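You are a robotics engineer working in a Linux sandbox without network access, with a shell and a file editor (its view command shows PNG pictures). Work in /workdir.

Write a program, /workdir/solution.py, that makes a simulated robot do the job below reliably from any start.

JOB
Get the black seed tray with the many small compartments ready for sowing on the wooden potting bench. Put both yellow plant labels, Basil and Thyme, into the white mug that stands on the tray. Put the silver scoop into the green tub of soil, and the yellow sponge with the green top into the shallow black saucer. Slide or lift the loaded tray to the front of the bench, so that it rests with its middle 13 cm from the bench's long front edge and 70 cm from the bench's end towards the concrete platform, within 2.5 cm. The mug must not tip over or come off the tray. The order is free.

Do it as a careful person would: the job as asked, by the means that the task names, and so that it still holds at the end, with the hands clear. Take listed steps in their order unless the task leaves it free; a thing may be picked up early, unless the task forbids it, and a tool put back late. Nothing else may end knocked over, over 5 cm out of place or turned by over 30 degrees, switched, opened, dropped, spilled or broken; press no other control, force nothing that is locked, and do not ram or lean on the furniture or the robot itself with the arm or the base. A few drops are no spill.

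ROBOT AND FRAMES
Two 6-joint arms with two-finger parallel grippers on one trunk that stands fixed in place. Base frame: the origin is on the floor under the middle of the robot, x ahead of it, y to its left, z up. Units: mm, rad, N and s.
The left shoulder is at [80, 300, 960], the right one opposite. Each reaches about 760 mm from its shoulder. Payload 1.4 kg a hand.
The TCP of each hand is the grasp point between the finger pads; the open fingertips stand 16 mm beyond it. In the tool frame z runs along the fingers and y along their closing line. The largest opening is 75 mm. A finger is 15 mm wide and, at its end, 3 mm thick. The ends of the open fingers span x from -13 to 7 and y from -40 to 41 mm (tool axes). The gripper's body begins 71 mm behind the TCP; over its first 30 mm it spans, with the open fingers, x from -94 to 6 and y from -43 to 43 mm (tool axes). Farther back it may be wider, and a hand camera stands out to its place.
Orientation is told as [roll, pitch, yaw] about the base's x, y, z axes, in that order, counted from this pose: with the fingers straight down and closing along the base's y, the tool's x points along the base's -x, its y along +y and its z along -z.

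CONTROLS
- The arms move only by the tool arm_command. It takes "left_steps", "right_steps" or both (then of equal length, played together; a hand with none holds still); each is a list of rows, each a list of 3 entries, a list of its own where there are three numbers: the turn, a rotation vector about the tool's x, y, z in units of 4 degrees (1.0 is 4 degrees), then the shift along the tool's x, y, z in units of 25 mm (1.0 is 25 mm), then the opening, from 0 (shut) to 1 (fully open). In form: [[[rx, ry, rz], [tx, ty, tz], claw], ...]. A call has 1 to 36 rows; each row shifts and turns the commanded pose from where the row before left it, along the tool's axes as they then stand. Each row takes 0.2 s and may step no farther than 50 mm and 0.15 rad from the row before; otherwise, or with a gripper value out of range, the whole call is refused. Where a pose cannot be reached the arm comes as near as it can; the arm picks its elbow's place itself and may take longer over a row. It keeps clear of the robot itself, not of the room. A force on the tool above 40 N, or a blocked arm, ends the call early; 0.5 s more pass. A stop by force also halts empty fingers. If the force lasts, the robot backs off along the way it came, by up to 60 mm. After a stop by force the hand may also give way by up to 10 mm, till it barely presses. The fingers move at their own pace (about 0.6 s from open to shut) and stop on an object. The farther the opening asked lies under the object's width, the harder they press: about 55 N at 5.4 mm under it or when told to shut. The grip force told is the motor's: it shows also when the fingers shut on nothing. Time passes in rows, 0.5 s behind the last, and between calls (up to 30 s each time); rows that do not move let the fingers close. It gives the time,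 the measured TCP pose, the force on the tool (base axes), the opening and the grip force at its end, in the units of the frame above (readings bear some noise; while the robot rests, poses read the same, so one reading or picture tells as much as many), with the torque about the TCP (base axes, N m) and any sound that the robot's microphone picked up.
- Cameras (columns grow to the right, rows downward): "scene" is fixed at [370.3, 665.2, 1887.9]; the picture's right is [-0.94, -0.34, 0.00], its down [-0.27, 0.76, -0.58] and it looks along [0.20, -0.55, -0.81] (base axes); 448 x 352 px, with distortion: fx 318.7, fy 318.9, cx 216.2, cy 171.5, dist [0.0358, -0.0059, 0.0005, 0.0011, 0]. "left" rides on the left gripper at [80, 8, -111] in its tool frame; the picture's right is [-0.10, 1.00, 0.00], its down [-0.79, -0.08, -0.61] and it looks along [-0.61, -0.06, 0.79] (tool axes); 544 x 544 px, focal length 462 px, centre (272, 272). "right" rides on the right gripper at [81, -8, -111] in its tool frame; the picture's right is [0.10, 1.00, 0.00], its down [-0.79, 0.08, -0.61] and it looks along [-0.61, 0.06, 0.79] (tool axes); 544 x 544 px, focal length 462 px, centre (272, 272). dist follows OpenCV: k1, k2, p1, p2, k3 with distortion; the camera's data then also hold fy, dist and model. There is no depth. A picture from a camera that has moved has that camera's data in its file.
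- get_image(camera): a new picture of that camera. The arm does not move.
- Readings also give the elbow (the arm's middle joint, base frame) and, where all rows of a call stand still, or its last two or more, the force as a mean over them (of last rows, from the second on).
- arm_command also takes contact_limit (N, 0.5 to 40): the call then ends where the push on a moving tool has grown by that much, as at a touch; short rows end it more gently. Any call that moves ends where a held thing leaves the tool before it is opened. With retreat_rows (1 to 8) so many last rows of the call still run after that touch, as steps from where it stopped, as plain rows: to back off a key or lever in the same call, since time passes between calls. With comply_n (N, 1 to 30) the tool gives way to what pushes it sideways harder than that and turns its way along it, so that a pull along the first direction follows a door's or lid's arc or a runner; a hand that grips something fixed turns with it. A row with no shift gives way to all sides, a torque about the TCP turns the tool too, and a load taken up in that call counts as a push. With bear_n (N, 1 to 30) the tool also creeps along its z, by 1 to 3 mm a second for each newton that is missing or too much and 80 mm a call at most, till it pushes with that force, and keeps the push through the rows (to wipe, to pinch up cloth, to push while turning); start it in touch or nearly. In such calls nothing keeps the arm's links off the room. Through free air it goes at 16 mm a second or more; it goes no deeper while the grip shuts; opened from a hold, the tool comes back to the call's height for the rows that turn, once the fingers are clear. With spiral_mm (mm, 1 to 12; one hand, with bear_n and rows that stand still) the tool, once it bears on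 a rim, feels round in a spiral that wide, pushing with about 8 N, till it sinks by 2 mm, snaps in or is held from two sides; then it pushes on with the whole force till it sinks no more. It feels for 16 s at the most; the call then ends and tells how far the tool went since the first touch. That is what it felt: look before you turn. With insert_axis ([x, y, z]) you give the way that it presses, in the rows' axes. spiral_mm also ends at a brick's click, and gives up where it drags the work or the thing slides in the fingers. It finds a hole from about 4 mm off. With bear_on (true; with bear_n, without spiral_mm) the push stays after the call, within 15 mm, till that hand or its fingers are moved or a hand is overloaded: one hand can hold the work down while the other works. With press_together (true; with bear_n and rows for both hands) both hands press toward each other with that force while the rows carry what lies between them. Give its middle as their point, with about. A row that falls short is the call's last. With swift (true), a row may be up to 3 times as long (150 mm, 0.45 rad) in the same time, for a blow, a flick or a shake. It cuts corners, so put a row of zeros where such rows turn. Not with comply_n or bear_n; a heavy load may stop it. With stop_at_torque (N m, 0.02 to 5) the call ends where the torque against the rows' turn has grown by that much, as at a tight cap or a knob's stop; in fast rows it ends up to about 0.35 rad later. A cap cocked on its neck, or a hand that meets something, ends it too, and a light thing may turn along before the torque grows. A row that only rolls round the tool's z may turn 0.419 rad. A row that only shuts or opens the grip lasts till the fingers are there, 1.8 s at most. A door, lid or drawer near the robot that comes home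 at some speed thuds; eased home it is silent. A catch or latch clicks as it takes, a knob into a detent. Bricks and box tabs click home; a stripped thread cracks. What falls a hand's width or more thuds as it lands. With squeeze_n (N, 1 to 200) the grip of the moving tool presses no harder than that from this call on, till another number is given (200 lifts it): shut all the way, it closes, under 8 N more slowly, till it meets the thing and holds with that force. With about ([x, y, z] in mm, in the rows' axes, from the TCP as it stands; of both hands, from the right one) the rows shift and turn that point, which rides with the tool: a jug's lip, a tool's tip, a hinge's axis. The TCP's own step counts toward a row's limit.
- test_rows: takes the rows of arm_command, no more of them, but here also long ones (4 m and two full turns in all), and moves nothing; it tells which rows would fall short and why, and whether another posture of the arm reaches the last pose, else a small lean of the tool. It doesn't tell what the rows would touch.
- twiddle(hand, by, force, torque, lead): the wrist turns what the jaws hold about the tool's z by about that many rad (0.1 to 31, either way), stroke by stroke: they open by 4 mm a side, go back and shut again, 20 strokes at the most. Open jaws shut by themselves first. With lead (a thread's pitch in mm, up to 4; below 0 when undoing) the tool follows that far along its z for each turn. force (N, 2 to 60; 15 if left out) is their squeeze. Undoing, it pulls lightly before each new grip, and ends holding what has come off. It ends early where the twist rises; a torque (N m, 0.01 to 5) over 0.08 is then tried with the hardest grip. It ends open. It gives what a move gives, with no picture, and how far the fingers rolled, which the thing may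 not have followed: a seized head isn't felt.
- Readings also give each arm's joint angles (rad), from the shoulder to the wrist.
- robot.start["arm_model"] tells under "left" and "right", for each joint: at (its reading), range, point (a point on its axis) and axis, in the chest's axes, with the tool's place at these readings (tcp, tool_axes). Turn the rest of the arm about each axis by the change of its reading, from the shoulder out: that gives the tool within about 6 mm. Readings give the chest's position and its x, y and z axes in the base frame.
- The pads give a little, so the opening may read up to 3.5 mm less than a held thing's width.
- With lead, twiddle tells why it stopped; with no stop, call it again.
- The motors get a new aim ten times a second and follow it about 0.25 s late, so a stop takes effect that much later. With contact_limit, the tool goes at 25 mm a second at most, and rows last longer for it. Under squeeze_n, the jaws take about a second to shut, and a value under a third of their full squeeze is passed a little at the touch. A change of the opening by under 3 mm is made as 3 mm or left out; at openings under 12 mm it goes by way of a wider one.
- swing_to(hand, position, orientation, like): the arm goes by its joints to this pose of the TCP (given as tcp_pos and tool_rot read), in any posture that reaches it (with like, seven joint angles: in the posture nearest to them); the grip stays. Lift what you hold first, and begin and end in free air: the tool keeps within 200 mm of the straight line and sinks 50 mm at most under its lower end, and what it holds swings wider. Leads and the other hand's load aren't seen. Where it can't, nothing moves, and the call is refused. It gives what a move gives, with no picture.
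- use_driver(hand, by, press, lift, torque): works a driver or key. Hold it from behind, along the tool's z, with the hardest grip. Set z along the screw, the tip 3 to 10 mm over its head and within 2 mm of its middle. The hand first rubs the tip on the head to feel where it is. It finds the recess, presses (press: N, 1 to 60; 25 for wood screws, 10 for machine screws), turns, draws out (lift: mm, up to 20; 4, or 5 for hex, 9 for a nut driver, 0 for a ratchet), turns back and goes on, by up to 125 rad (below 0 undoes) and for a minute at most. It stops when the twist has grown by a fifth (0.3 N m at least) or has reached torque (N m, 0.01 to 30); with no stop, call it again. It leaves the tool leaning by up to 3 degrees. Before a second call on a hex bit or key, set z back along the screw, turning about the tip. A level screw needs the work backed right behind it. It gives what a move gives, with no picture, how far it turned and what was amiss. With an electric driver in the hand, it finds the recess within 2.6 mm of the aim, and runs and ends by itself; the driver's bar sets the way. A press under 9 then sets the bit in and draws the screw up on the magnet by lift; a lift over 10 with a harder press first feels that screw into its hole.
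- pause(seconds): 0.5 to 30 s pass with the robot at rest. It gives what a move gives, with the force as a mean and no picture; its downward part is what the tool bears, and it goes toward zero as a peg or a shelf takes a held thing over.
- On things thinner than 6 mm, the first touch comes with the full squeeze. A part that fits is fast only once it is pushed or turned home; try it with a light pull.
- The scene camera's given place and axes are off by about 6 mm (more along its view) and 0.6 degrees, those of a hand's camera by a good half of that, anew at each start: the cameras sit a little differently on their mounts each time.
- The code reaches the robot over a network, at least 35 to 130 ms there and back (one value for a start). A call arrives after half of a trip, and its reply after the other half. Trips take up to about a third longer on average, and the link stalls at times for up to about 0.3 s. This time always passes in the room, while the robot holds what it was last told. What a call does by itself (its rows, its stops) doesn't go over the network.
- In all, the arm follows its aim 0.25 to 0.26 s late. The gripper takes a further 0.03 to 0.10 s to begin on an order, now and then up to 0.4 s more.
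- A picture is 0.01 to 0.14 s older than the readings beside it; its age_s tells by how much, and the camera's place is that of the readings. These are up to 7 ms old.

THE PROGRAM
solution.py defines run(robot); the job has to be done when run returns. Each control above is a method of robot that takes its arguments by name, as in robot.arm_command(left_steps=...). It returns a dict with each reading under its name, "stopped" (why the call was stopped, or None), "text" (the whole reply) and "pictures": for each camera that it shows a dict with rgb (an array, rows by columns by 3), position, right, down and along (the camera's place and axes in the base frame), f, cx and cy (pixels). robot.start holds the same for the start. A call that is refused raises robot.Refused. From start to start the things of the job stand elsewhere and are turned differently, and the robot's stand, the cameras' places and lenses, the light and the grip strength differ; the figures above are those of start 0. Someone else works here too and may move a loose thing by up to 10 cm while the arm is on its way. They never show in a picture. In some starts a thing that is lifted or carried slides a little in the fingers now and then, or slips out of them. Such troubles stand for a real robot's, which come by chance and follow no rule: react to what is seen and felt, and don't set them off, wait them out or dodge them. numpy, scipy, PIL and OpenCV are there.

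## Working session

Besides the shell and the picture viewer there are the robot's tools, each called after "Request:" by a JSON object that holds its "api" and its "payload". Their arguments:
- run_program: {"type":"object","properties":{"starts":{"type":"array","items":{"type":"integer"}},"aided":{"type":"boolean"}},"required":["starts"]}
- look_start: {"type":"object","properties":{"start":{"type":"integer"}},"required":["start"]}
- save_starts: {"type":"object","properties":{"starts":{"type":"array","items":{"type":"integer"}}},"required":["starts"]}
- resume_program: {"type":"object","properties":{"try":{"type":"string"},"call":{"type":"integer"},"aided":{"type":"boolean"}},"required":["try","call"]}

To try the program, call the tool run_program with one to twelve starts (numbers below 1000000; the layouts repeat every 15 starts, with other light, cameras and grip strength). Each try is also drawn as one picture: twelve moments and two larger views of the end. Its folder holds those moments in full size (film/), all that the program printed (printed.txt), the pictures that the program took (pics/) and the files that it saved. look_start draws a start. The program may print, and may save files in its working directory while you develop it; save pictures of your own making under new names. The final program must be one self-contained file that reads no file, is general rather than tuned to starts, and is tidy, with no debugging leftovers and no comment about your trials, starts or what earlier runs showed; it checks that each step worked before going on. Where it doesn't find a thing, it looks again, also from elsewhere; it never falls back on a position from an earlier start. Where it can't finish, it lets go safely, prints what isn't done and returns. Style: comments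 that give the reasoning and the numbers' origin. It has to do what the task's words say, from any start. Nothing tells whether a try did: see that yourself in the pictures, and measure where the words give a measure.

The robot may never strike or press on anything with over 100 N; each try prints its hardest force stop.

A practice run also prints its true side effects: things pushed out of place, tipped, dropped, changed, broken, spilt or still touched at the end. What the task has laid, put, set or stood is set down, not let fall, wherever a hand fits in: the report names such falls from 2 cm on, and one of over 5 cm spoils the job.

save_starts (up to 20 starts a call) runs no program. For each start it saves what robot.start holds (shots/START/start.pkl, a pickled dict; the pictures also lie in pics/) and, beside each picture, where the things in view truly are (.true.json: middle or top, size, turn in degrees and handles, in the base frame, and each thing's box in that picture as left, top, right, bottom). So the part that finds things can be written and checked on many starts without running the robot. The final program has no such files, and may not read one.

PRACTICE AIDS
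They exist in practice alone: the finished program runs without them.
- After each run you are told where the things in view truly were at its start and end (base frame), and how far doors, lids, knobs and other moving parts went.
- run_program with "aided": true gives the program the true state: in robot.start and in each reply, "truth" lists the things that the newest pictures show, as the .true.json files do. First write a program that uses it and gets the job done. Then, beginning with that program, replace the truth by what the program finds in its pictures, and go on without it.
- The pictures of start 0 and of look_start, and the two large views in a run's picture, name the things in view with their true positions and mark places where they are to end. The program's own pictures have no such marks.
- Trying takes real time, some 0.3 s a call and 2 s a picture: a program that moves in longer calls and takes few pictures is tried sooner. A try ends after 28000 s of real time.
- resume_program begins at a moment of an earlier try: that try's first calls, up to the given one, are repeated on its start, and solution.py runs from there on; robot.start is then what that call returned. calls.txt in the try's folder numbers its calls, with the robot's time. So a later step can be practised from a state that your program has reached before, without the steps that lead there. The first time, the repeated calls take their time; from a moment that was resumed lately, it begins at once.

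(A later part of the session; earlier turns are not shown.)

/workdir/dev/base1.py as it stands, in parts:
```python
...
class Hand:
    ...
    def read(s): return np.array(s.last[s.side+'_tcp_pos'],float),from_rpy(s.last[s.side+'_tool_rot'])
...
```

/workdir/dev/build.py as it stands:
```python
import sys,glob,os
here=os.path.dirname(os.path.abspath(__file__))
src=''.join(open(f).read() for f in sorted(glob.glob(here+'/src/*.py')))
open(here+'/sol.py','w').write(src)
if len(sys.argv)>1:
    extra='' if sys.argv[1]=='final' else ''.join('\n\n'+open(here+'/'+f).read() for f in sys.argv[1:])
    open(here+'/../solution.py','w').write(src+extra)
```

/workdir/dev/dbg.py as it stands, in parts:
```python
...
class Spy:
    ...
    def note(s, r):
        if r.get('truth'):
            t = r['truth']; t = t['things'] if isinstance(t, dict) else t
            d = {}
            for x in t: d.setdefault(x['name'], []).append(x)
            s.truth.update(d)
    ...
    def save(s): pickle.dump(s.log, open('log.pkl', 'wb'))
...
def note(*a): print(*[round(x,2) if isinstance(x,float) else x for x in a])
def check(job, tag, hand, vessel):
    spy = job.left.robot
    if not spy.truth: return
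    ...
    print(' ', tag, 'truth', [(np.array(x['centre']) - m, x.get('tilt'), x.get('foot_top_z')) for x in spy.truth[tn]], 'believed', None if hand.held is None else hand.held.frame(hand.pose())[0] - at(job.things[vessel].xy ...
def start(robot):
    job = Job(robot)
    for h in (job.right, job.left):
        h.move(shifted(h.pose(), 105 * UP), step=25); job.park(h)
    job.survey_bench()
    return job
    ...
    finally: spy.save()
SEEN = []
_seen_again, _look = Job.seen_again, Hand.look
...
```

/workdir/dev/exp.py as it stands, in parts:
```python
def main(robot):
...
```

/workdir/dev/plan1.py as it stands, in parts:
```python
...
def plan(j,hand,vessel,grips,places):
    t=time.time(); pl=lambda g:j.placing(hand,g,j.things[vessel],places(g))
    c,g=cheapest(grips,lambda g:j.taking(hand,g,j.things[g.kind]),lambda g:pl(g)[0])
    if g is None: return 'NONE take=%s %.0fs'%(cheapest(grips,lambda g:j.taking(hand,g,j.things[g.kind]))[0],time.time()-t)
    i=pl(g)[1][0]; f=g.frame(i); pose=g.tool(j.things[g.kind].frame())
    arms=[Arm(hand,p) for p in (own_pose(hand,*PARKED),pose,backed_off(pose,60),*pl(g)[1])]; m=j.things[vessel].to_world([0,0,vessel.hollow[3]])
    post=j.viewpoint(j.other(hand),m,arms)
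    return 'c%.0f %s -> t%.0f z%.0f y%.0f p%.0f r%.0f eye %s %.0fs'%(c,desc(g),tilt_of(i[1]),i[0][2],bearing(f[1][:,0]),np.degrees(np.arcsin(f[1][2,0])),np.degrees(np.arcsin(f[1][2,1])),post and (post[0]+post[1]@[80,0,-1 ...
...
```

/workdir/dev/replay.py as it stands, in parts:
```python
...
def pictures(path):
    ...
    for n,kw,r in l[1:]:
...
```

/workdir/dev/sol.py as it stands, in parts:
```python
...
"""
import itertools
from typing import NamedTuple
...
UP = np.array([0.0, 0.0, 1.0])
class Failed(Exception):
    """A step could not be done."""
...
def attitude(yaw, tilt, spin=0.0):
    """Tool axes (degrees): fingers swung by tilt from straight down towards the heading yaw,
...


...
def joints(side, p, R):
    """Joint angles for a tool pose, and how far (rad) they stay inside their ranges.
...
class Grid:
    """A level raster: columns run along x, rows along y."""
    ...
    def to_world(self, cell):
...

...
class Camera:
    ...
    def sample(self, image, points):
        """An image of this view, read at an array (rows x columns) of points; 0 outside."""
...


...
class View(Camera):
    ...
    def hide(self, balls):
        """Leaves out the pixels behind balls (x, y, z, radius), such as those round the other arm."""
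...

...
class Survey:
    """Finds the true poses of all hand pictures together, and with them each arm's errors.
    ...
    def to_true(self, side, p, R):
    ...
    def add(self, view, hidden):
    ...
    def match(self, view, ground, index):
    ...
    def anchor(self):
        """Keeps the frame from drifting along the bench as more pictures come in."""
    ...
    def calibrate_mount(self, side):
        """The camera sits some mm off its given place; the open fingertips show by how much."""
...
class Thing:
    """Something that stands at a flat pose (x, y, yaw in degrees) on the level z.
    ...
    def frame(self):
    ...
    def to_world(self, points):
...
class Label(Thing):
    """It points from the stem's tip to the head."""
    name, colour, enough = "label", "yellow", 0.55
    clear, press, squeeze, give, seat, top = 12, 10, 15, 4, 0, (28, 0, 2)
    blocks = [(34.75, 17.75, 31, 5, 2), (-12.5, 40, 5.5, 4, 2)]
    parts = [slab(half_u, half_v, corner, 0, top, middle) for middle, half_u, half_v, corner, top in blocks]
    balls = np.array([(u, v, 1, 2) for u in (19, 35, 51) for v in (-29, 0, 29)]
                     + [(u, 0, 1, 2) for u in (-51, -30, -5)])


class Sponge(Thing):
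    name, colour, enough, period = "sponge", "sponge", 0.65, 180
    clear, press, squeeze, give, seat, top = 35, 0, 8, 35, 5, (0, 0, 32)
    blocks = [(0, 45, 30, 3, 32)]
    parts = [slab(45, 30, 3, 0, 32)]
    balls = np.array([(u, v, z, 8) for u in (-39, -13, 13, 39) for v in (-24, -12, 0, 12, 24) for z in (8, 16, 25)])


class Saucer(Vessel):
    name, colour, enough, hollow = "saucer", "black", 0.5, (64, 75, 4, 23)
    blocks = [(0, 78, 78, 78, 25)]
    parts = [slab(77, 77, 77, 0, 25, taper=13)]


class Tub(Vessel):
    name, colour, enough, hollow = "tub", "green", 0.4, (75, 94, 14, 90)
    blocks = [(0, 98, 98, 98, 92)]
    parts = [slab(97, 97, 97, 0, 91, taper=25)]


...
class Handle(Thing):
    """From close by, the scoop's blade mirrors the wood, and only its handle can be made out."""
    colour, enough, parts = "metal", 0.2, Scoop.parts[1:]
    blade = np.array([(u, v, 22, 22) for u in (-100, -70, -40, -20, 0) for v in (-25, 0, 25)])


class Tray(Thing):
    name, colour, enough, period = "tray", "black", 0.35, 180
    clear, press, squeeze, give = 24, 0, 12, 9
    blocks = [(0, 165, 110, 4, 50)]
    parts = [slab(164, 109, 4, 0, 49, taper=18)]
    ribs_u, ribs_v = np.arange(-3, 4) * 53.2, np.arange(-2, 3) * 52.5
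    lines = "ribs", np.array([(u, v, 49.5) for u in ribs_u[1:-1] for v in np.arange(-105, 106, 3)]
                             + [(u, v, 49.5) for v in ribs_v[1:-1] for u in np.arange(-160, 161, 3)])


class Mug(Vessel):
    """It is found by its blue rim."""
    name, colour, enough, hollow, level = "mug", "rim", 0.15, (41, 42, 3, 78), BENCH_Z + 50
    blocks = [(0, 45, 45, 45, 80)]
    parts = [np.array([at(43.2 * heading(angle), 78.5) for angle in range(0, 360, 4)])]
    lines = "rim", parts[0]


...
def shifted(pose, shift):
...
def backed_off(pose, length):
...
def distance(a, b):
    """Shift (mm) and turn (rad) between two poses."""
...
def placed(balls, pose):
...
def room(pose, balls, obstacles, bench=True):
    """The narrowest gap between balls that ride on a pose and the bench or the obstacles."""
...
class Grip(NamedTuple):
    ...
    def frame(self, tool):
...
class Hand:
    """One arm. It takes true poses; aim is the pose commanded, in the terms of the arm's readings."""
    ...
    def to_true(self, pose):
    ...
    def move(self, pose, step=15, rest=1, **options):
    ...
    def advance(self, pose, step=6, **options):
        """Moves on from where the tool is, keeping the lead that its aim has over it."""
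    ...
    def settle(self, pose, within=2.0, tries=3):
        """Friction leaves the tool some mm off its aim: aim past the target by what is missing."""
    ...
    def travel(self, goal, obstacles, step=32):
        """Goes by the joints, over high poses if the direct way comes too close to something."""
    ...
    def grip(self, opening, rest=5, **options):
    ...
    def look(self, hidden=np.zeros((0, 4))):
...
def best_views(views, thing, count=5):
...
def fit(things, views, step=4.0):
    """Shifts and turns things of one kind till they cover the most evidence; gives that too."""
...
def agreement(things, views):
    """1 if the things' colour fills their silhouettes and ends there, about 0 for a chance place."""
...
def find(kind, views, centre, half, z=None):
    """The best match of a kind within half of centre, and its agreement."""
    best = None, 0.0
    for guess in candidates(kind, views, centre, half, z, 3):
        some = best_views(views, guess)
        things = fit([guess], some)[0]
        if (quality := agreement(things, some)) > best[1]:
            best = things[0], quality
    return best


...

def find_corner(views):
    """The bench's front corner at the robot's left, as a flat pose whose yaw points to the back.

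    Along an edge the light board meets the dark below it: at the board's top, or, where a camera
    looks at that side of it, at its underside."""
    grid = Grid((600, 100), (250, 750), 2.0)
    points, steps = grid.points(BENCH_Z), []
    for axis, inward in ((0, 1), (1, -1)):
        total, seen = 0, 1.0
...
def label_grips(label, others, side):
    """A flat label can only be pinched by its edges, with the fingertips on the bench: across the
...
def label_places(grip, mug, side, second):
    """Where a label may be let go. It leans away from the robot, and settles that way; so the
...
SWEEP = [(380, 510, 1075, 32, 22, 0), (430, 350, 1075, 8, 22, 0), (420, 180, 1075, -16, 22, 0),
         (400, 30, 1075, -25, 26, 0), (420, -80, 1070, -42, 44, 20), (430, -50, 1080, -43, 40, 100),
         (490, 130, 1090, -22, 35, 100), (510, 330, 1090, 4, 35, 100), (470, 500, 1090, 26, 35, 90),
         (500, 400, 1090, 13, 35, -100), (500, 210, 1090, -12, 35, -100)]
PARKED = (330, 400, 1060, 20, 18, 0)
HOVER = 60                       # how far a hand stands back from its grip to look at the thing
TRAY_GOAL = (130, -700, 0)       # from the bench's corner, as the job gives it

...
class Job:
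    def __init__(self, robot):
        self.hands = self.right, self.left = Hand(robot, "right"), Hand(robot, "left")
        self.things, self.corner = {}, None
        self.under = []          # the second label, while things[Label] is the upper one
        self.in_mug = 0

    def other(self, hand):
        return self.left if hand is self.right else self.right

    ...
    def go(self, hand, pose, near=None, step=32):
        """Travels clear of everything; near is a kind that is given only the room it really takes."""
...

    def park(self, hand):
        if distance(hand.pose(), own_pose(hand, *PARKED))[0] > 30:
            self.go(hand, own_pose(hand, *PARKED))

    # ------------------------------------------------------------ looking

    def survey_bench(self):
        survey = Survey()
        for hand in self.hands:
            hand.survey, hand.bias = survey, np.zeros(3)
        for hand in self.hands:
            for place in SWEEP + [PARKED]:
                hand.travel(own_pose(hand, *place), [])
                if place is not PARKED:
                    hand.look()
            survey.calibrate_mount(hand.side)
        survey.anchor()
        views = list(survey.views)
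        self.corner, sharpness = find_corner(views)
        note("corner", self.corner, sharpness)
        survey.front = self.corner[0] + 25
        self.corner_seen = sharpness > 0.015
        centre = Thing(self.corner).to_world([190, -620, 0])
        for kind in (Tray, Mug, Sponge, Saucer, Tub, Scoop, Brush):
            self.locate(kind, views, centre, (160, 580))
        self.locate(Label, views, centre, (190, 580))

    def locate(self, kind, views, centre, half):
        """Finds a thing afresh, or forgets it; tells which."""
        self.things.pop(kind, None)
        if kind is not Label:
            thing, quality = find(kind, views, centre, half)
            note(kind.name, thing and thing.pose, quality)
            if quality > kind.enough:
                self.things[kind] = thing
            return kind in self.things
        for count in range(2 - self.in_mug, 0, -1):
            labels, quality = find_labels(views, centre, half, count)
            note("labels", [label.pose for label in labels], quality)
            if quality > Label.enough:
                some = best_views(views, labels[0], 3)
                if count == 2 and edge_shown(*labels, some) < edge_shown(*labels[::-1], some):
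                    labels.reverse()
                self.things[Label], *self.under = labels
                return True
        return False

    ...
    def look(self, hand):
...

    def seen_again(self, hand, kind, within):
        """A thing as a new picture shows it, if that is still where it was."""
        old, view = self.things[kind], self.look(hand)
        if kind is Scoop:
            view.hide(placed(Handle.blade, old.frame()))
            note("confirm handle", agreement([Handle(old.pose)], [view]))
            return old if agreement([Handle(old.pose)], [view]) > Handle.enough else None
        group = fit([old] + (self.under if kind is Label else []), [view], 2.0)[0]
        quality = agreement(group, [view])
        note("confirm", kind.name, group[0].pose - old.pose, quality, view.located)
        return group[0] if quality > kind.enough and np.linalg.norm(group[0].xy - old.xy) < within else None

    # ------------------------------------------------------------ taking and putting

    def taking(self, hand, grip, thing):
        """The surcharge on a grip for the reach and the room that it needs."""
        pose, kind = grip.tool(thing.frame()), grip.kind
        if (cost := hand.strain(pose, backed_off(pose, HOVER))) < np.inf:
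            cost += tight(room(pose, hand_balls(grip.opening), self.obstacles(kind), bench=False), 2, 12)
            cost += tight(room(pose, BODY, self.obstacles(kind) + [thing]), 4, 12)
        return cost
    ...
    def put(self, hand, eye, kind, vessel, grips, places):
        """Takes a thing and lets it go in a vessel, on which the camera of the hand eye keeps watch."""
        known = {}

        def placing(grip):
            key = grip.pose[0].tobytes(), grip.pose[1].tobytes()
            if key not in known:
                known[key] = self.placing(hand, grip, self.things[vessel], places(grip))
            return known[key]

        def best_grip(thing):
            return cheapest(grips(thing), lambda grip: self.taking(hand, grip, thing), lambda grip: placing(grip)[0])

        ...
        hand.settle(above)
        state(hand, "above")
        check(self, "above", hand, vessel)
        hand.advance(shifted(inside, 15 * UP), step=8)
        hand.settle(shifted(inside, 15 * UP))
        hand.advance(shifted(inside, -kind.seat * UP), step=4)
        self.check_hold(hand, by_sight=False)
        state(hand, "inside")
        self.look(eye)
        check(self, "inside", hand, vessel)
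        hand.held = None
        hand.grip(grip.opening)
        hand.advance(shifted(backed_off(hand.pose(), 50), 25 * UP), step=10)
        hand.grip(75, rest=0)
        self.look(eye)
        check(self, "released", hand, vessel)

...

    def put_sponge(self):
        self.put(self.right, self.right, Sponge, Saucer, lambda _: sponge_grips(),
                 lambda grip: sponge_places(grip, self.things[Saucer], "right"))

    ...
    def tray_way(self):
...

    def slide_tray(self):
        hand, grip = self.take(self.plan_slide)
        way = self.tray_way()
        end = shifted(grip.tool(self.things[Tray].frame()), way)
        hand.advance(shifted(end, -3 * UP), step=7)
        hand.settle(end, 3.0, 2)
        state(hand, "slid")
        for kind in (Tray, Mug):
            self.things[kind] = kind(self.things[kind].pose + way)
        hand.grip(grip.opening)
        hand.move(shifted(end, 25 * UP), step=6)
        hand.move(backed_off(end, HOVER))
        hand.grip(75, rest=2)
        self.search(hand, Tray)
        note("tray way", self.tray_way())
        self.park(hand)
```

View /workdir/dev/b.png

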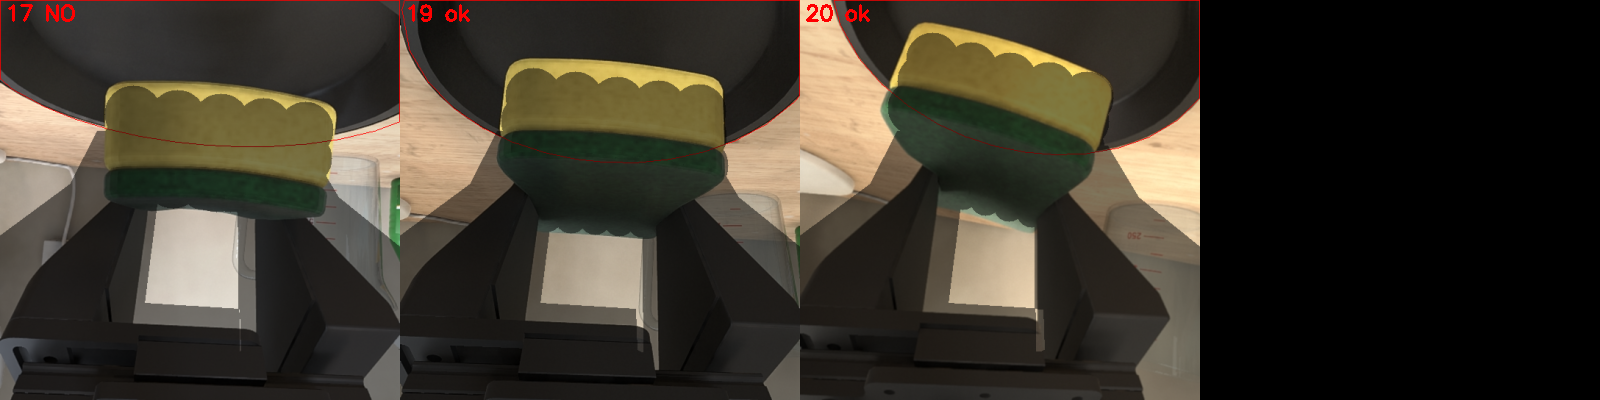

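View /workdir/dev/a.png

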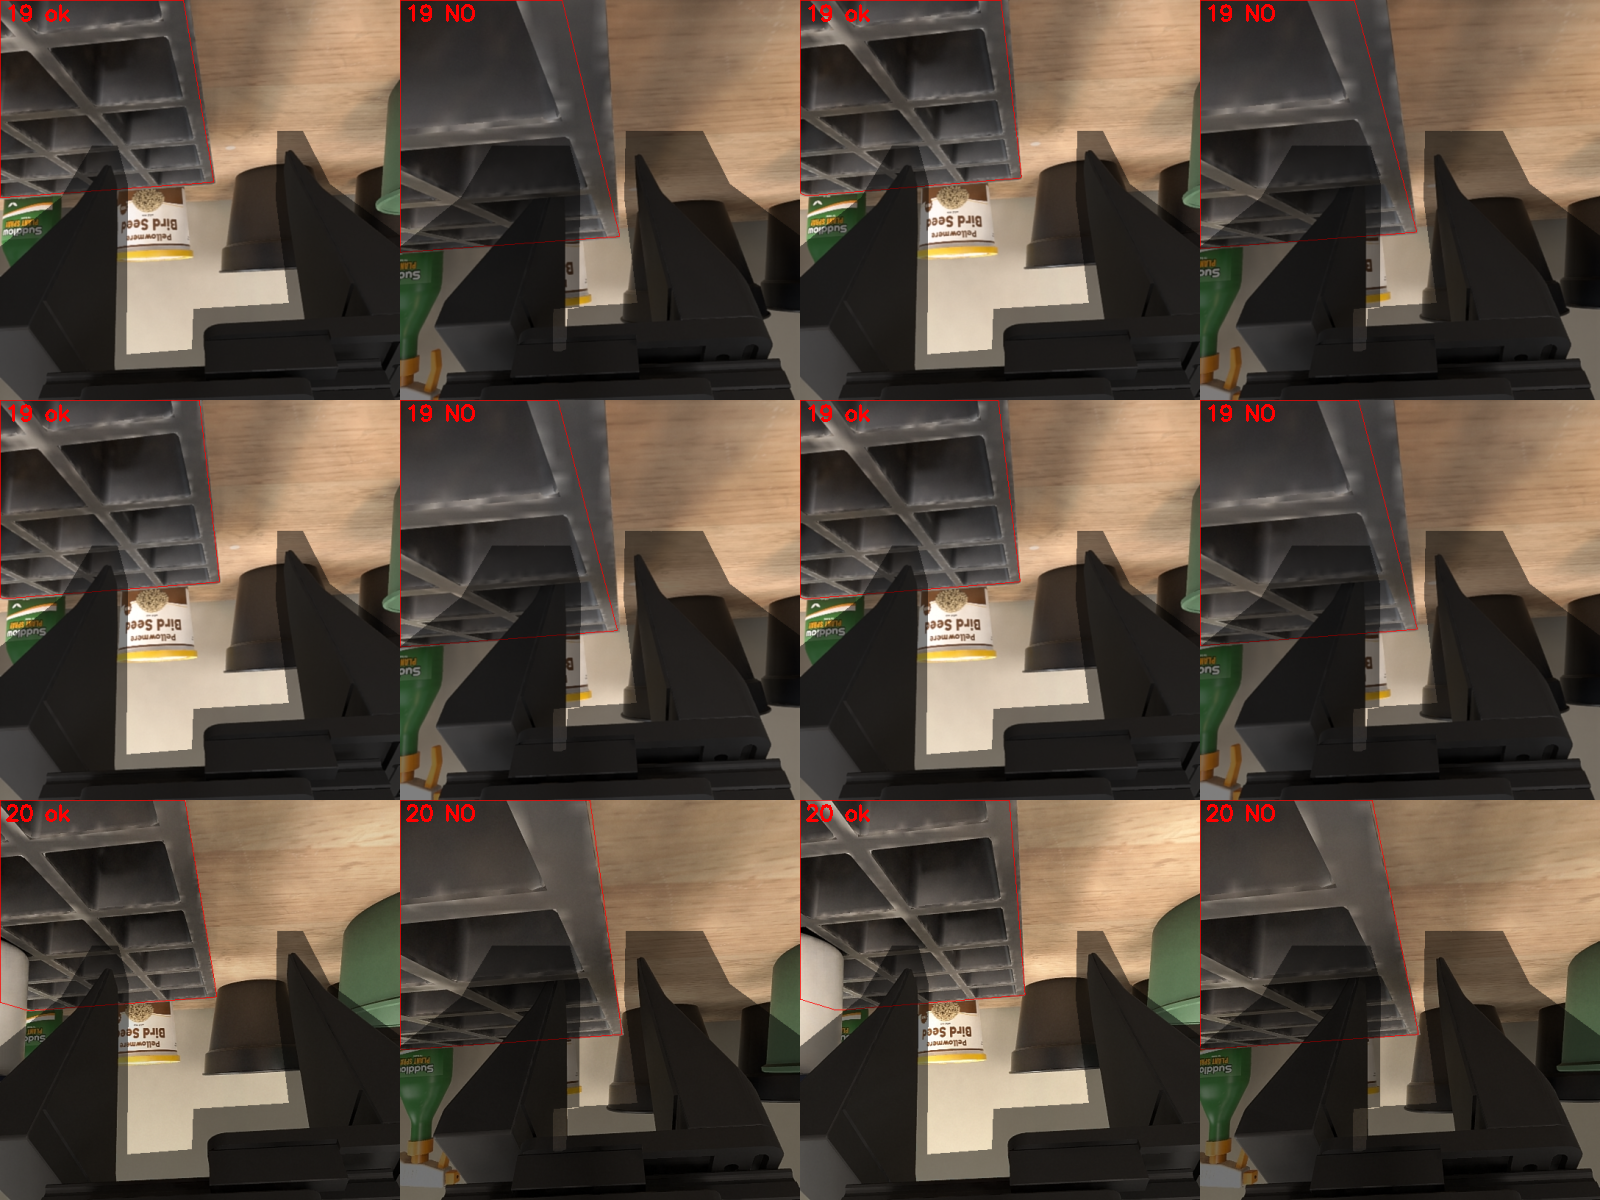

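```bash
cd /workdir/dev
python3 - <<'EOF'
def sub(f,a,b,cnt=1):
    s=open(f).read(); assert a in s,(f,a); open(f,'w').write(s.replace(a,b,cnt))
c='src/c_things.py'
sub(c,'name, colour, enough = "label", "yellow", 0.55','name, colour, enough, still = "label", "yellow", 0.55, 0.75')
sub(c,'name, colour, enough, period = "sponge", "sponge", 0.65, 180','name, colour, enough, still, period = "sponge", "sponge", 0.65, 0.55, 180')
sub(c,'name, colour, enough, hollow = "saucer", "black", 0.5,','name, colour, enough, still, hollow = "saucer", "black", 0.45, 0.5,')
sub(c,'name, colour, enough, hollow = "tub", "green", 0.4,','name, colour, enough, still, hollow = "tub", "green", 0.4, 0.4,')
sub(c,'colour, enough, parts = "metal"','colour, still, parts = "metal"')
sub(c,'name, colour, enough, period = "tray", "black", 0.35, 180','name, colour, enough, still, period = "tray", "black", 0.35, 0.12, 180')
sub(c,'name, colour, enough, hollow, level = "mug", "rim", 0.15,','name, colour, enough, still, hollow, level = "mug", "rim", 0.15, 0.1,')
e='src/e_find.py'
sub(e,'''        if (quality := agreement(things, some)) > best[1]:
''','''        quality = agreement(things, some)
        if quality > best[1] and (np.abs(things[0].xy - centre[:2]) < np.add(half, 20)).all():
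''')
sub(e,'''def find_corner(views):''','''def filled(vessel, kind, views):
    """The share of a vessel's mouth that shows a kind's colour, in the pictures that see it best."""
    mouth, rim = vessel.hollow[1::2]
    points = Grid(vessel.xy, mouth, 2.0).points(vessel.z + rim)
    points = points[np.linalg.norm(points[..., :2] - vessel.xy, axis=2) < mouth - 4][None]
    shares = []
    for view in best_views(views, vessel):
        if (seen := view.sample(view.free, points)).mean() > 0.3:
            shares.append(view.sample(view.likeness[kind.colour], points).sum() / 255 / seen.sum())
    note("filled", vessel.name, np.array(shares) * 100)
    return float(np.median(shares)) if shares else 0.0


def find_corner(views):''')
g='src/g_job.py'
s=open(g).read()
a=s.index('PARKED = '); b=s.index('    def other(')
s=s[:a]+'''# Later sweeps go higher, over what has been put in mug and tub, and look from a little elsewhere.
SWEEP_SHIFTS = [(0, 0, 0), (0, 0, 28), (-10, 20, 28), (5, -20, 28)]
PARKED = (330, 400, 1060, 20, 18, 0)
HOVER = 60                       # how far a hand stands back from its grip to look at the thing
TRAY_GOAL = (130, -700, 0)       # from the bench's corner, as the job gives it


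def own_pose(hand, place, shift=(0, 0, 0)):
    sign = 1 if hand.side == "left" else -1
    (x, y, z), (yaw, tilt, spin) = np.add(place[:3], shift), place[3:]
    return hand.to_true((np.array([x, sign * y, z], float), attitude(sign * yaw, tilt, sign * spin)))


class Job:
    def __init__(self, robot):
        self.hands = self.right, self.left = Hand(robot, "right"), Hand(robot, "left")
        self.things, self.corner = {}, None
        self.under = []          # the second label, while things[Label] is the upper one
        self.in_mug = 0
        self.shifts = itertools.chain(SWEEP_SHIFTS[:1], itertools.cycle(SWEEP_SHIFTS[1:]))

'''+s[b:]
a=s.index('    def park('); b=s.index('    def locate(')
s=s[:a]+'''    def park(self, hand):
        if distance(hand.pose(), own_pose(hand, PARKED))[0] > 30:
            self.go(hand, own_pose(hand, PARKED))

    def rise(self, hand):
        """Straight up, out of whatever the hand is in and above the tub's rim."""
        pose, balls, obstacles = hand.pose(), hand.balls(), self.obstacles()
        for lift in range(0, 160, 10):
            if room(shifted(pose, (lift - 85) * UP), balls, []) > 10 < room(shifted(pose, lift * UP), balls, obstacles):
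                break
        if lift:
            hand.move(shifted(pose, lift * UP), step=12)

    def let_go(self, hand):
        opening, hand.held = hand.held.opening, None
        hand.grip(opening)
        hand.advance(shifted(backed_off(hand.pose(), 50), 25 * UP), step=10)
        hand.grip(75, rest=2)

    def clear_hands(self):
        """Puts back what a hand still holds, and parks both."""
        for hand in self.hands:
            if hand.held:
                self.rise(hand)
                self.go(hand, shifted(hand.taken_at, 45 * UP), step=22)
                hand.settle(shifted(hand.taken_at, 15 * UP))
                hand.advance(shifted(hand.taken_at, -5 * UP), step=4)
                self.let_go(hand)
            elif hand.claw == 0:         # it may be shut on the tray
                hand.grip(hand.opening + 20)
            self.rise(hand)
        for hand in sorted(self.hands, key=lambda hand: distance(hand.pose(), own_pose(hand, PARKED))[0]):
            self.park(hand)
            if hand.claw < 1:
                hand.grip(75)

    # ------------------------------------------------------------ looking

    def survey_bench(self):
        """Finds everything afresh, and gives the pictures."""
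        survey, shift = Survey(), next(self.shifts)
        self.things, self.under, self.corner = {}, [], None
        for hand in self.hands:
            hand.survey, hand.bias = survey, np.zeros(3)
        for hand in self.hands:
            for place in SWEEP:
                hand.travel(own_pose(hand, place, shift), [])
                hand.look()
            hand.travel(own_pose(hand, PARKED), [])
            survey.calibrate_mount(hand.side)
        survey.anchor()
        views = list(survey.views)
        corner, sharpness = find_corner(views)
        note("corner", corner, sharpness, sum(view.located for view in views))
        if sharpness < 0.015:            # a true edge gives twice that or more
            raise Failed("the bench's corner was not found")
        self.corner, survey.front = corner, corner[0] + 25
        centre = Thing(corner).to_world([190, -620, 0])
        for kind in (Tray, Mug, Sponge, Saucer, Tub, Scoop, Brush, Label):
            self.locate(kind, views, centre, (190, 580))
        return views

    def need(self, *kinds):
        for kind in kinds:
            if kind not in self.things:
                raise Failed(f"the {kind.name} was not found")

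'''+s[b:]
s=s.replace('''        for count in range(2 - self.in_mug, 0, -1):''','''        self.under = []
        for count in range(max(1, 2 - self.in_mug), 0, -1):''')
s=s.replace('''                self.things[Label], *self.under = labels
''','''                self.things[Label], *self.under = labels
                self.in_mug = min(self.in_mug, 2 - count)
''')
a=s.index('    def seen_again('); b=s.index('    # ------------------------------------------------------------ taking and putting')
s=s[:a]+'''    def seen_again(self, hand, kind, within):
        """A thing as a new picture shows it, if that is still where it was."""
        old, view = self.things[kind], self.look(hand)
        if kind is Scoop:
            view.hide(placed(Handle.blade, old.frame()))
            note("confirm handle", agreement([Handle(old.pose)], [view]))
            return old if agreement([Handle(old.pose)], [view]) > Handle.still else None
        before = [old] + (self.under if kind is Label else [])
        after = fit(before, [view], 2.0)[0]
        quality = agreement(after, [view])
        note("confirm", kind.name, after[0].pose - old.pose, agreement(before, [view]), quality, view.located)
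        if quality > kind.still and np.linalg.norm(after[0].xy - old.xy) < within:
            return after[0]
        # Where only a short piece of its outline shows, the fit may wander without gaining anything.
        return old if agreement(before, [view]) > max(kind.still, 0.85 * quality) else None

'''+s[b:]
s=s.replace('''        known = {}

        def placing(grip):''','''        self.need(kind, vessel)
        known = {}

        def placing(grip):''')
a=s.index('''        self.look(eye)
        check(self, "inside"''')
s=s[:a]+'''        self.let_go(hand)
        shown = filled(self.things[vessel], kind, [self.look(eye)])
        check(self, "released", hand, vessel)
        if shown < SOME:
            raise Failed(f"the {kind.name} does not show in the {vessel.name}")

    # ------------------------------------------------------------ the steps

    def put_labels(self):
        for _ in range(max(1, 2 - self.in_mug)):
            self.put(self.right, self.left, Label, Mug, lambda label: label_grips(label, self.under, "right"),
                     lambda grip: label_places(grip, self.things[Mug], "right", self.in_mug))
            self.in_mug += 1
            if self.under:
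                self.things[Label] = self.under.pop()

'''+s[s.index('    def put_sponge('):]
s=s.replace('''    def slide_tray(self):
''','''    def slide_tray(self):
        self.need(Tray, Mug)
''')
s=s.replace('''        note("tray way", self.tray_way())
        self.park(hand)
''','''        note("tray way", self.tray_way())

    def undone(self, views):
        """The steps that a survey shows still to be done, each with what is amiss."""
        things = self.things

        def lies_in(kind, vessel):
            return kind not in things and vessel in things and filled(things[vessel], kind, views) > SOME

        def near(a, b, within):
            return a in things and b in things and np.linalg.norm(things[a].xy - things[b].xy) < within

        if near(Scoop, Tub, 100):        # that is the scoop in the tub, taken for one on the bench
            del things[Scoop]
        checks = [(self.put_labels, lies_in(Label, Mug) and self.in_mug == 2, "the labels are not both in the mug"),
                  (self.put_sponge, near(Sponge, Saucer, 25), "the sponge is not in the saucer"),
                  (self.put_scoop, lies_in(Scoop, Tub), "the scoop is not in the tub"),
                  (self.slide_tray, near(Tray, Mug, 120) and np.linalg.norm(self.tray_way()) < 12,
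                   "the tray with the mug is not in its place")]
        return {step: amiss for step, done, amiss in checks if not done}


def run(robot):
    """Looks the bench over and does what is undone; again after any trouble, and to check the end."""
    job, tries = Job(robot), collections.Counter()
    undone = {None: "the bench could not be looked over"}
    for _ in range(12):
        try:
            job.clear_hands()
            undone = job.undone(job.survey_bench())
            steps = [step for step in undone if tries[step] < 4]
            if not steps:
                break
            for step in steps:
                tries[step] += 1
                step()
                job.clear_hands()
        except Failed as reason:
            print(f"Looking again, as {reason}.")
    try:
        job.clear_hands()
    except Failed as reason:
        print(f"The hands are not clear, as {reason}.")
    print(f"Not done: {'; '.join(undone.values())}." if undone else "The job is done.")
''')
s=s.replace('''TRAY_GOAL = ''','''SOME = 0.03                      # share of a vessel's mouth from which a thing shows in it
TRAY_GOAL = ''',1)
open(g,'w').write(s)
sub('src/a_geometry.py','import itertools','import collections\nimport itertools')

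s=open('dbg.py').read()
a=s.index('def start(robot)'); b=s.index('SEEN = []')
s=s[:a]+'''main = run
def run(robot):
    spy = Spy(robot)
    try: main(spy)
    finally: spy.save()
    print(' ' * 3000 + '.')
'''+s[b:]
open('dbg.py','w').write(s)
EOF
sed -i 's/own_pose(hand,\*PARKED)/own_pose(hand,PARKED)/' plan1.py
python3 build.py dbg.py; python3 - <<'EOF'
from sol import *
for sh in SWEEP_SHIFTS:
    print([round(joints('left',np.add(p[:3],sh).astype(float),attitude(*p[3:]))[1],2) for p in SWEEP])
EOF
du -sh ../runs; df -h /workdir | tail -1
```

```text
[0.16, 0.18, 0.17, 0.15, 0.38, 0.4, 0.4, 0.42, 0.53, 0.41, 0.42]
[0.0, 0.03, 0.01, -0.09, 0.17, 0.4, 0.4, 0.42, 0.4, 0.41, 0.42]
[-0.01, 0.04, 0.05, 0.03, 0.35, 0.39, 0.37, 0.37, 0.41, 0.43, 0.44]
[0.02, 0.02, -0.03, -0.14, 0.01, 0.41, 0.4, 0.42, 0.4, 0.36, 0.38]
1.7G	../runs
/dev/vda        252G  4.5G   77G   6% /
```

```bash
cd /workdir/dev
python3 - <<'EOF'
def sub(f,a,b,cnt=1):
    s=open(f).read(); assert a in s,(f,a); open(f,'w').write(s.replace(a,b,cnt))
g='src/g_job.py'
sub(g,'SWEEP_SHIFTS = [(0, 0, 0), (0, 0, 28), (-10, 20, 28), (5, -20, 28)]','SWEEP_SHIFTS = [0, (-15, 0, 25, 0, 5, 0), (-20, 20, 25, 3, 5, 0), (-25, -15, 25, -3, 6, 0)]')
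sub(g,'shift=(0, 0, 0)):','shift=0):')
sub(g,'(x, y, z), (yaw, tilt, spin) = np.add(place[:3], shift), place[3:]','x, y, z, yaw, tilt, spin = np.add(place, shift)')
EOF
python3 build.py dbg.py; python3 - <<'EOF'
from sol import *
for sh in SWEEP_SHIFTS:
    print([round(joints('left',np.add(p,sh)[:3].astype(float),attitude(*np.add(p,sh)[3:]))[1],2) for p in SWEEP])
EOF
cat > tr.py <<'EOF'
# usage: tr.py run... : short report of a run
import sys,glob,re
for r in sys.argv[1:]:
  for d in sorted(glob.glob(f'../runs/{r}*')):
    L=open(d+'/printed.txt').read().splitlines()
    print('==',d[8:])
    for l in L:
        if re.match(r'(Looking|Not done|The |Traceback|drag |filled|tray way|corner|\w*Error)',l): print('  ',l[:160])
EOF
```

```text
[0.16, 0.18, 0.17, 0.15, 0.38, 0.4, 0.4, 0.42, 0.53, 0.41, 0.42]
[0.2, 0.21, 0.2, 0.21, 0.5, 0.42, 0.42, 0.42, 0.57, 0.42, 0.42]
[0.19, 0.21, 0.21, 0.24, 0.62, 0.45, 0.44, 0.42, 0.58, 0.42, 0.41]
[0.24, 0.24, 0.23, 0.24, 0.51, 0.4, 0.4, 0.4, 0.55, 0.45, 0.43]
```

Request:
{"api": "run_program", "payload": {"starts": [30,31,32,33,34], "aided": true}}

```text
start 30: the program ran to its end; ended at 514 s after 244 calls; force stops 0; side effects: none; picture: runs/014_start30/film.png
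truly, at the start (base frame, mm): plant label middle [510.0, -170.0, 883.0], turned 0.0 degrees; enamel mug middle [601.0, 26.0, 970.0], turned 0.0 degrees; plant label middle [495.0, -239.0, 881.0], turned 7.0 degrees; soil scoop middle [495.0, 390.0, 901.0], turned 90.0 degrees; green soil tub middle [683.0, 428.0, 926.0], turned -93.0 degrees; sponge middle [623.0, -177.0, 896.0]; black pot saucer middle [658.0, -400.0, 892.0], turned -89.0 degrees; seed tray middle [606.0, 71.0, 905.0], turned 6.0 degrees; potting bench top top [760.0, -130.0, 880.0], turned -90.0 degrees; hand brush middle [540.0, -550.0, 919.0], turned -88.0 degrees; left potting bench drawer middle [680.0, 193.0, 741.0], slid to 0.0 (shut 0.0, open 385.0); right potting bench drawer middle [680.0, -452.0, 741.0], slid to -0.0 (shut 0.0, open 385.0)
truly, at the end (base frame, mm): plant label middle [569.0, -119.0, 976.0], turned -138.0 degrees; enamel mug middle [586.0, -121.0, 970.0], turned 2.0 degrees; soil scoop middle [666.0, 458.0, 953.0], turned 100.0 degrees; green soil tub middle [683.0, 428.0, 926.0], turned -93.0 degrees; sponge middle [666.0, -401.0, 900.0]; black pot saucer middle [658.0, -400.0, 892.0], turned -89.0 degrees; seed tray middle [590.0, -77.0, 905.0], turned 7.0 degrees; potting bench top top [760.0, -130.0, 880.0], turned -90.0 degrees; hand brush middle [540.0, -550.0, 919.0], turned -88.0 degrees
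truly, parts that move: left potting bench drawer slides from 0 (shut) to 385 (open) mm: 0 at the start, 0 to 0 on the way, 0 at the end; right potting bench drawer slides from 0 (shut) to 385 (open) mm: -0 at the start, -0 to -0 on the way, -0 at the end; desk fan speed dial turns from 0 (shut) to 120 (open) degrees: 0 at the start, 0 to 0 on the way, 0 at the end; small spray bottle trigger turns from 0 (shut) to 20 (open) degrees: -0 at the start, -0 to -0 on the way, -0 at the end; desk fan vanes turns from 0 (shut) to 180 (open) degrees: 0 at the start, 0 to 0 on the way, 0 at the end
                                                                                                                                                                                                                                                                                                                                                                                                                                                                                                                                                                                                                                                                                                                                                                                                                                                                                                                                                                                                                                                                                                                                                                                                                                                                                                                                                                                                                                                                                                                                                                                                                                                                                                                                                                                                                                                                           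                                                                                                                                                                                                                                                                                                                                                                                                                                                                                                                                                                                                                                                                                                                       .

start 31: the program ran to its end; ended at 624 s after 296 calls; force stops 0; side effects: none; picture: runs/014_start31/film.png
truly, at the start (base frame, mm): plant label middle [560.0, -170.0, 881.0], turned 0.0 degrees; enamel mug middle [627.0, 48.0, 970.0], turned 0.0 degrees; plant label middle [546.0, -234.0, 882.0], turned -19.0 degrees; soil scoop middle [529.0, 387.0, 901.0], turned 89.0 degrees; green soil tub middle [700.0, 410.0, 926.0], turned 0.0 degrees; sponge middle [666.0, -98.0, 896.0]; black pot saucer middle [713.0, -425.0, 892.0], turned -82.0 degrees; seed tray middle [632.0, 93.0, 905.0], turned 6.0 degrees; potting bench top top [810.0, -130.0, 880.0], turned -90.0 degrees; hand brush middle [590.0, -550.0, 919.0], turned -88.0 degrees; left potting bench drawer middle [730.0, 193.0, 741.0], slid to 0.0 (shut 0.0, open 385.0); right potting bench drawer middle [730.0, -452.0, 741.0], slid to -0.0 (shut 0.0, open 385.0)
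truly, at the end (base frame, mm): plant label middle [613.0, -121.0, 978.0], turned -96.0 degrees; enamel mug middle [632.0, -124.0, 970.0], turned 0.0 degrees; soil scoop middle [682.0, 436.0, 951.0], turned 118.0 degrees; green soil tub middle [700.0, 410.0, 926.0], turned 0.0 degrees; sponge middle [711.0, -424.0, 900.0]; black pot saucer middle [713.0, -425.0, 892.0], turned -82.0 degrees; seed tray middle [636.0, -79.0, 905.0], turned 6.0 degrees; potting bench top top [810.0, -130.0, 880.0], turned -90.0 degrees; hand brush middle [590.0, -550.0, 919.0], turned -88.0 degrees
truly, parts that move: left potting bench drawer slides from 0 (shut) to 385 (open) mm: 0 at the start, 0 to 0 on the way, 0 at the end; right potting bench drawer slides from 0 (shut) to 385 (open) mm: -0 at the start, -0 to -0 on the way, -0 at the end; small spray bottle trigger turns from 0 (shut) to 20 (open) degrees: -0 at the start, -0 to -0 on the way, -0 at the end; desk fan speed dial turns from 0 (shut) to 120 (open) degrees: 0 at the start, 0 to 0 on the way, 0 at the end; desk fan vanes turns from 0 (shut) to 180 (open) degrees: 0 at the start, 0 to 0 on the way, 0 at the end
                                                                                                                                                                                                                                                                                                                                                                                                                                                                                                                                                                                                                                                                                                                                                                                                                                                                                                                                                                                                                                                                                                                                                                                                                                                             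                                                                                                                                                                                                                                                                                                                                                                                                                                                                                                                                                                                                                                                                                                                                                                                                                                                                                                                                                                                                                                                                                                                                                                                                                                                                                                                                     .

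start 32: the program ran to its end; ended at 577 s after 261 calls; force stops 0; side effects: none; picture: runs/014_start32/film.png
truly, at the start (base frame, mm): plant label middle [509.0, -170.0, 883.0], turned -2.0 degrees; enamel mug middle [645.0, 35.0, 970.0], turned 0.0 degrees; plant label middle [520.0, -230.0, 881.0], turned 0.0 degrees; soil scoop middle [487.0, 408.0, 901.0], turned 93.0 degrees; green soil tub middle [680.0, 420.0, 926.0], turned -177.0 degrees; sponge middle [672.0, -164.0, 896.0]; black pot saucer middle [630.0, -350.0, 892.0], turned 0.0 degrees; seed tray middle [650.0, 80.0, 905.0], turned 6.0 degrees; potting bench top top [760.0, -130.0, 880.0], turned -90.0 degrees; hand brush middle [540.0, -550.0, 919.0], turned -88.0 degrees; right potting bench drawer middle [680.0, -452.0, 741.0], slid to -0.0 (shut 0.0, open 385.0); left potting bench drawer middle [680.0, 193.0, 741.0], slid to 0.0 (shut 0.0, open 385.0)
truly, at the end (base frame, mm): plant label middle [565.0, -119.0, 976.0], turned -119.0 degrees; enamel mug middle [581.0, -123.0, 970.0], turned 2.0 degrees; plant label middle [561.0, -130.0, 980.0], turned -105.0 degrees; soil scoop middle [668.0, 453.0, 952.0], turned 103.0 degrees; green soil tub middle [680.0, 420.0, 926.0], turned -177.0 degrees; sponge middle [630.0, -350.0, 900.0]; black pot saucer middle [630.0, -350.0, 892.0], turned 0.0 degrees; seed tray middle [585.0, -77.0, 905.0], turned 8.0 degrees; hand brush middle [540.0, -550.0, 919.0], turned -88.0 degrees
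truly, parts that move: right potting bench drawer slides from 0 (shut) to 385 (open) mm: -0 at the start, -0 to -0 on the way, -0 at the end; left potting bench drawer slides from 0 (shut) to 385 (open) mm: 0 at the start, 0 to 0 on the way, 0 at the end; desk fan vanes turns from 0 (shut) to 180 (open) degrees: 0 at the start, 0 to 0 on the way, 0 at the end; desk fan speed dial turns from 0 (shut) to 120 (open) degrees: 0 at the start, 0 to 0 on the way, 0 at the end; small spray bottle trigger turns from 0 (shut) to 20 (open) degrees: -0 at the start, -0 to -0 on the way, -0 at the end
                                                                                                                                                                                                                                                                                                                                                                                                                                                                                                                                                                                                                                                                                                                                                                                                                                                                                                                                                                                                                                                                                                                                                                                                                                                                                                                                                                                                                                                                                                                                                                                                                                                                                                                                                                                                                                                                           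                                                                                                                                                                                                                                                                                                                                                                                                                                                                                                                                                                                                                                                                                                                       .

start 33: the program ran to its end; ended at 645 s after 303 calls; force stops 0; side effects: none; picture: runs/014_start33/film.png
truly, at the start (base frame, mm): plant label middle [510.0, -170.0, 882.0], turned 0.0 degrees; enamel mug middle [581.0, 59.0, 970.0], turned 0.0 degrees; plant label middle [491.0, -259.0, 881.0], turned -7.0 degrees; soil scoop middle [481.0, 447.0, 901.0], turned 88.0 degrees; green soil tub middle [667.0, 399.0, 926.0], turned -88.0 degrees; sponge middle [602.0, -130.0, 896.0]; black pot saucer middle [630.0, -350.0, 892.0], turned 0.0 degrees; seed tray middle [586.0, 104.0, 905.0], turned 6.0 degrees; potting bench top top [760.0, -130.0, 880.0], turned -90.0 degrees; hand brush middle [540.0, -550.0, 919.0], turned -88.0 degrees; left potting bench drawer middle [680.0, 193.0, 741.0], slid to 0.0 (shut 0.0, open 385.0); right potting bench drawer middle [680.0, -452.0, 741.0], slid to -0.0 (shut 0.0, open 385.0)
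truly, at the end (base frame, mm): enamel mug middle [580.0, -127.0, 970.0], turned 0.0 degrees; plant label middle [561.0, -125.0, 977.0], turned -111.0 degrees; soil scoop middle [663.0, 431.0, 951.0], turned 86.0 degrees; green soil tub middle [667.0, 399.0, 926.0], turned -88.0 degrees; sponge middle [630.0, -351.0, 900.0]; black pot saucer middle [630.0, -350.0, 892.0], turned 0.0 degrees; seed tray middle [586.0, -80.0, 905.0], turned 6.0 degrees; hand brush middle [540.0, -550.0, 919.0], turned -88.0 degrees
truly, parts that move: left potting bench drawer slides from 0 (shut) to 385 (open) mm: 0 at the start, 0 to 0 on the way, 0 at the end; right potting bench drawer slides from 0 (shut) to 385 (open) mm: -0 at the start, -0 to -0 on the way, -0 at the end; desk fan speed dial turns from 0 (shut) to 120 (open) degrees: 0 at the start, 0 to 0 on the way, 0 at the end; desk fan vanes turns from 0 (shut) to 180 (open) degrees: 0 at the start, 0 to 0 on the way, 0 at the end; small spray bottle trigger turns from 0 (shut) to 20 (open) degrees: -0 at the start, -0 to -0 on the way, -0 at the end
                                                                                                                                                                                                                                                                                                                                                                                                                                                                                                                                                                                                                                                                                                                                                                                                                                                                                                                                                                                                                                                                                                                                                                                                                                                                                                                                 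                                                                                                                                                                                                                                                                                                                                                                                                                                                                                                                                                                                                                                                                                                                                                                                                                                                                                                                                                                                                                                                                                                                                                                                                                                                                 .

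start 34: the program ran to its end; ended at 542 s after 252 calls; force stops 0; side effects: none; picture: runs/014_start34/film.png
truly, at the start (base frame, mm): plant label middle [510.0, -170.0, 881.0], turned 1.0 degrees; enamel mug middle [597.0, 30.0, 970.0], turned 0.0 degrees; plant label middle [494.0, -221.0, 883.0], turned -76.0 degrees; soil scoop middle [487.0, 435.0, 901.0], turned 83.0 degrees; green soil tub middle [650.0, 410.0, 926.0], turned 0.0 degrees; sponge middle [646.0, -126.0, 896.0]; black pot saucer middle [630.0, -350.0, 892.0], turned 0.0 degrees; seed tray middle [602.0, 75.0, 905.0], turned 6.0 degrees; potting bench top top [760.0, -130.0, 880.0], turned -90.0 degrees; right potting bench drawer middle [680.0, -452.0, 741.0], slid to -0.0 (shut 0.0, open 385.0); left potting bench drawer middle [680.0, 193.0, 741.0], slid to 0.0 (shut 0.0, open 385.0)
truly, at the end (base frame, mm): plant label middle [561.0, -124.0, 977.0], turned -60.0 degrees; enamel mug middle [580.0, -122.0, 970.0], turned 1.0 degrees; soil scoop middle [641.0, 440.0, 951.0], turned 100.0 degrees; green soil tub middle [650.0, 410.0, 926.0], turned 0.0 degrees; sponge middle [634.0, -348.0, 900.0]; black pot saucer middle [630.0, -350.0, 892.0], turned 0.0 degrees; seed tray middle [584.0, -75.0, 905.0], turned 7.0 degrees; potting bench top top [760.0, -130.0, 880.0], turned -90.0 degrees; hand brush middle [540.0, -550.0, 919.0], turned -88.0 degrees
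truly, parts that move: right potting bench drawer slides from 0 (shut) to 385 (open) mm: -0 at the start, -0 to -0 on the way, -0 at the end; left potting bench drawer slides from 0 (shut) to 385 (open) mm: 0 at the start, 0 to 0 on the way, 0 at the end; desk fan vanes turns from 0 (shut) to 180 (open) degrees: 0 at the start, 0 to 0 on the way, 0 at the end; desk fan speed dial turns from 0 (shut) to 120 (open) degrees: 0 at the start, 0 to 0 on the way, 0 at the end; small spray bottle trigger turns from 0 (shut) to 20 (open) degrees: -0 at the start, -0 to -0 on the way, -0 at the end
                                                                                                                                                                                                                                                                                                                                                                                                                                                                                                                                                                                                                                                                                                                                                                                                                                                                                                                                                                                                                                                                                                                                                                                                                                                                                                                                                                                                                                                                                                                                                                                                                                                                                                                                                                                                                                                                           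                                                                                                                                                                                                                                                                                                                                                                                                                                                                                                                                                                                                                                                                                                                       .
```

```bash
cd /workdir/dev; python3 tr.py 014; for s in 30 31 33 34; do grep "released truth" ../runs/014_start$s/printed.txt | sed -n 2p | cut -c1-200; done
```

```text
== 014_start30
   corner [446. 620.   0.] 0.036982648 22
   filled mug [67.6]
   filled mug [75.]
   filled saucer [34.6]
   filled tub [21.1]
   tray way [-7.3 -4.3  0. ]
   corner [444. 620.   0.] 0.031238042 22
   filled mug [83.6 62.1 60.3 89.3 50. ]
   filled tub [23.  29.9 39.2 15.3 10.6]
   The job is done.
== 014_start31
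   corner [497.3 621.2   0.2] 0.036223233 22
   filled mug [54.5]
   filled mug [41.4]
   filled saucer [47.]
   filled tub [8.8]
   tray way [-4.4 -3.4  0. ]
   corner [497.3 623.2   0.2] 0.03455191 22
   filled mug [77.5 82.4 65.1 55.6 43.2]
   filled tub [17.9 29.4 27.5 17.6 24.9]
   Looking again, as the saucer was not found.
   corner [497.3 623.2   0.2] 0.035009086 21
   filled mug [81.  65.1 44.9 59.6 92.6]
   filled tub [18.4 16.  33.9 27.6 23.3]
   The job is done.
== 014_start32
   corner [448.3 619.    0.2] 0.046448696 22
   filled mug [27.7]
   filled mug [30.]
   filled saucer [53.5]
   filled tub [37.6]
   Looking again, as the left arm was stopped: out of reach.
   corner [446.6 619.9   0.5] 0.032967042 21
   filled mug [67.7 83.8 37.3 44.3 59.7]
   filled tub [18.9 40.4 38.8 22.4 25.4]
   The job is done.
== 014_start33
   corner [450.7 617.   -0.2] 0.033494253 21
   filled mug [65.7]
   filled mug [39.6]
   drag sponge [-75.2  27.4   0. ] 35.0
   filled saucer [56.5]
   filled tub [43.1]
   tray way [-3.8 -1.5  0. ]
   corner [448. 618.   0.] 0.03281893 22
   filled mug [84.7 68.5 39.4 41.  88.3]
   filled tub [19.5 35.3 27.2 35.2 29.2]
   The job is done.
== 014_start34
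   corner [438.9 623.8   0.8] 0.034196645 21
   filled mug [37.7]
   filled mug [50.8]
   drag sponge [-91.9 -77.1   0. ] 45.0
   filled saucer [50.7]
   filled tub [34.2]
   Looking again, as the left arm was stopped: out of reach.
   corner [439.8 625.8   0.8] 0.034865953 21
   filled mug [75.3 49.3 61.  71.2 73.3]
   filled tub [21.1 27.5 32.7 20.1 38. ]
   The job is done.
  released truth [(array([-1.,  2., 96.]), 52, [934.0, 1018.0]), (array([ -9.,  -5., 103.]), 96, [923.0, 1044.0])] believed None
  released truth [(array([-2.,  3., 98.]), 53, [934.0, 1023.0]), (array([-1.,  0., 97.]), 53, [934.0, 1019.0])] believed None
  released truth [(array([-1.,  0., 97.]), 53, [934.0, 1019.0]), (array([-3.,  1., 97.]), 53, [933.0, 1021.0])] believed None
  released truth [(array([ -7.,   0., 100.]), 57, [934.0, 1026.0]), (array([-1., -3., 96.]), 52, [933.0, 1019.0])] believed None
```

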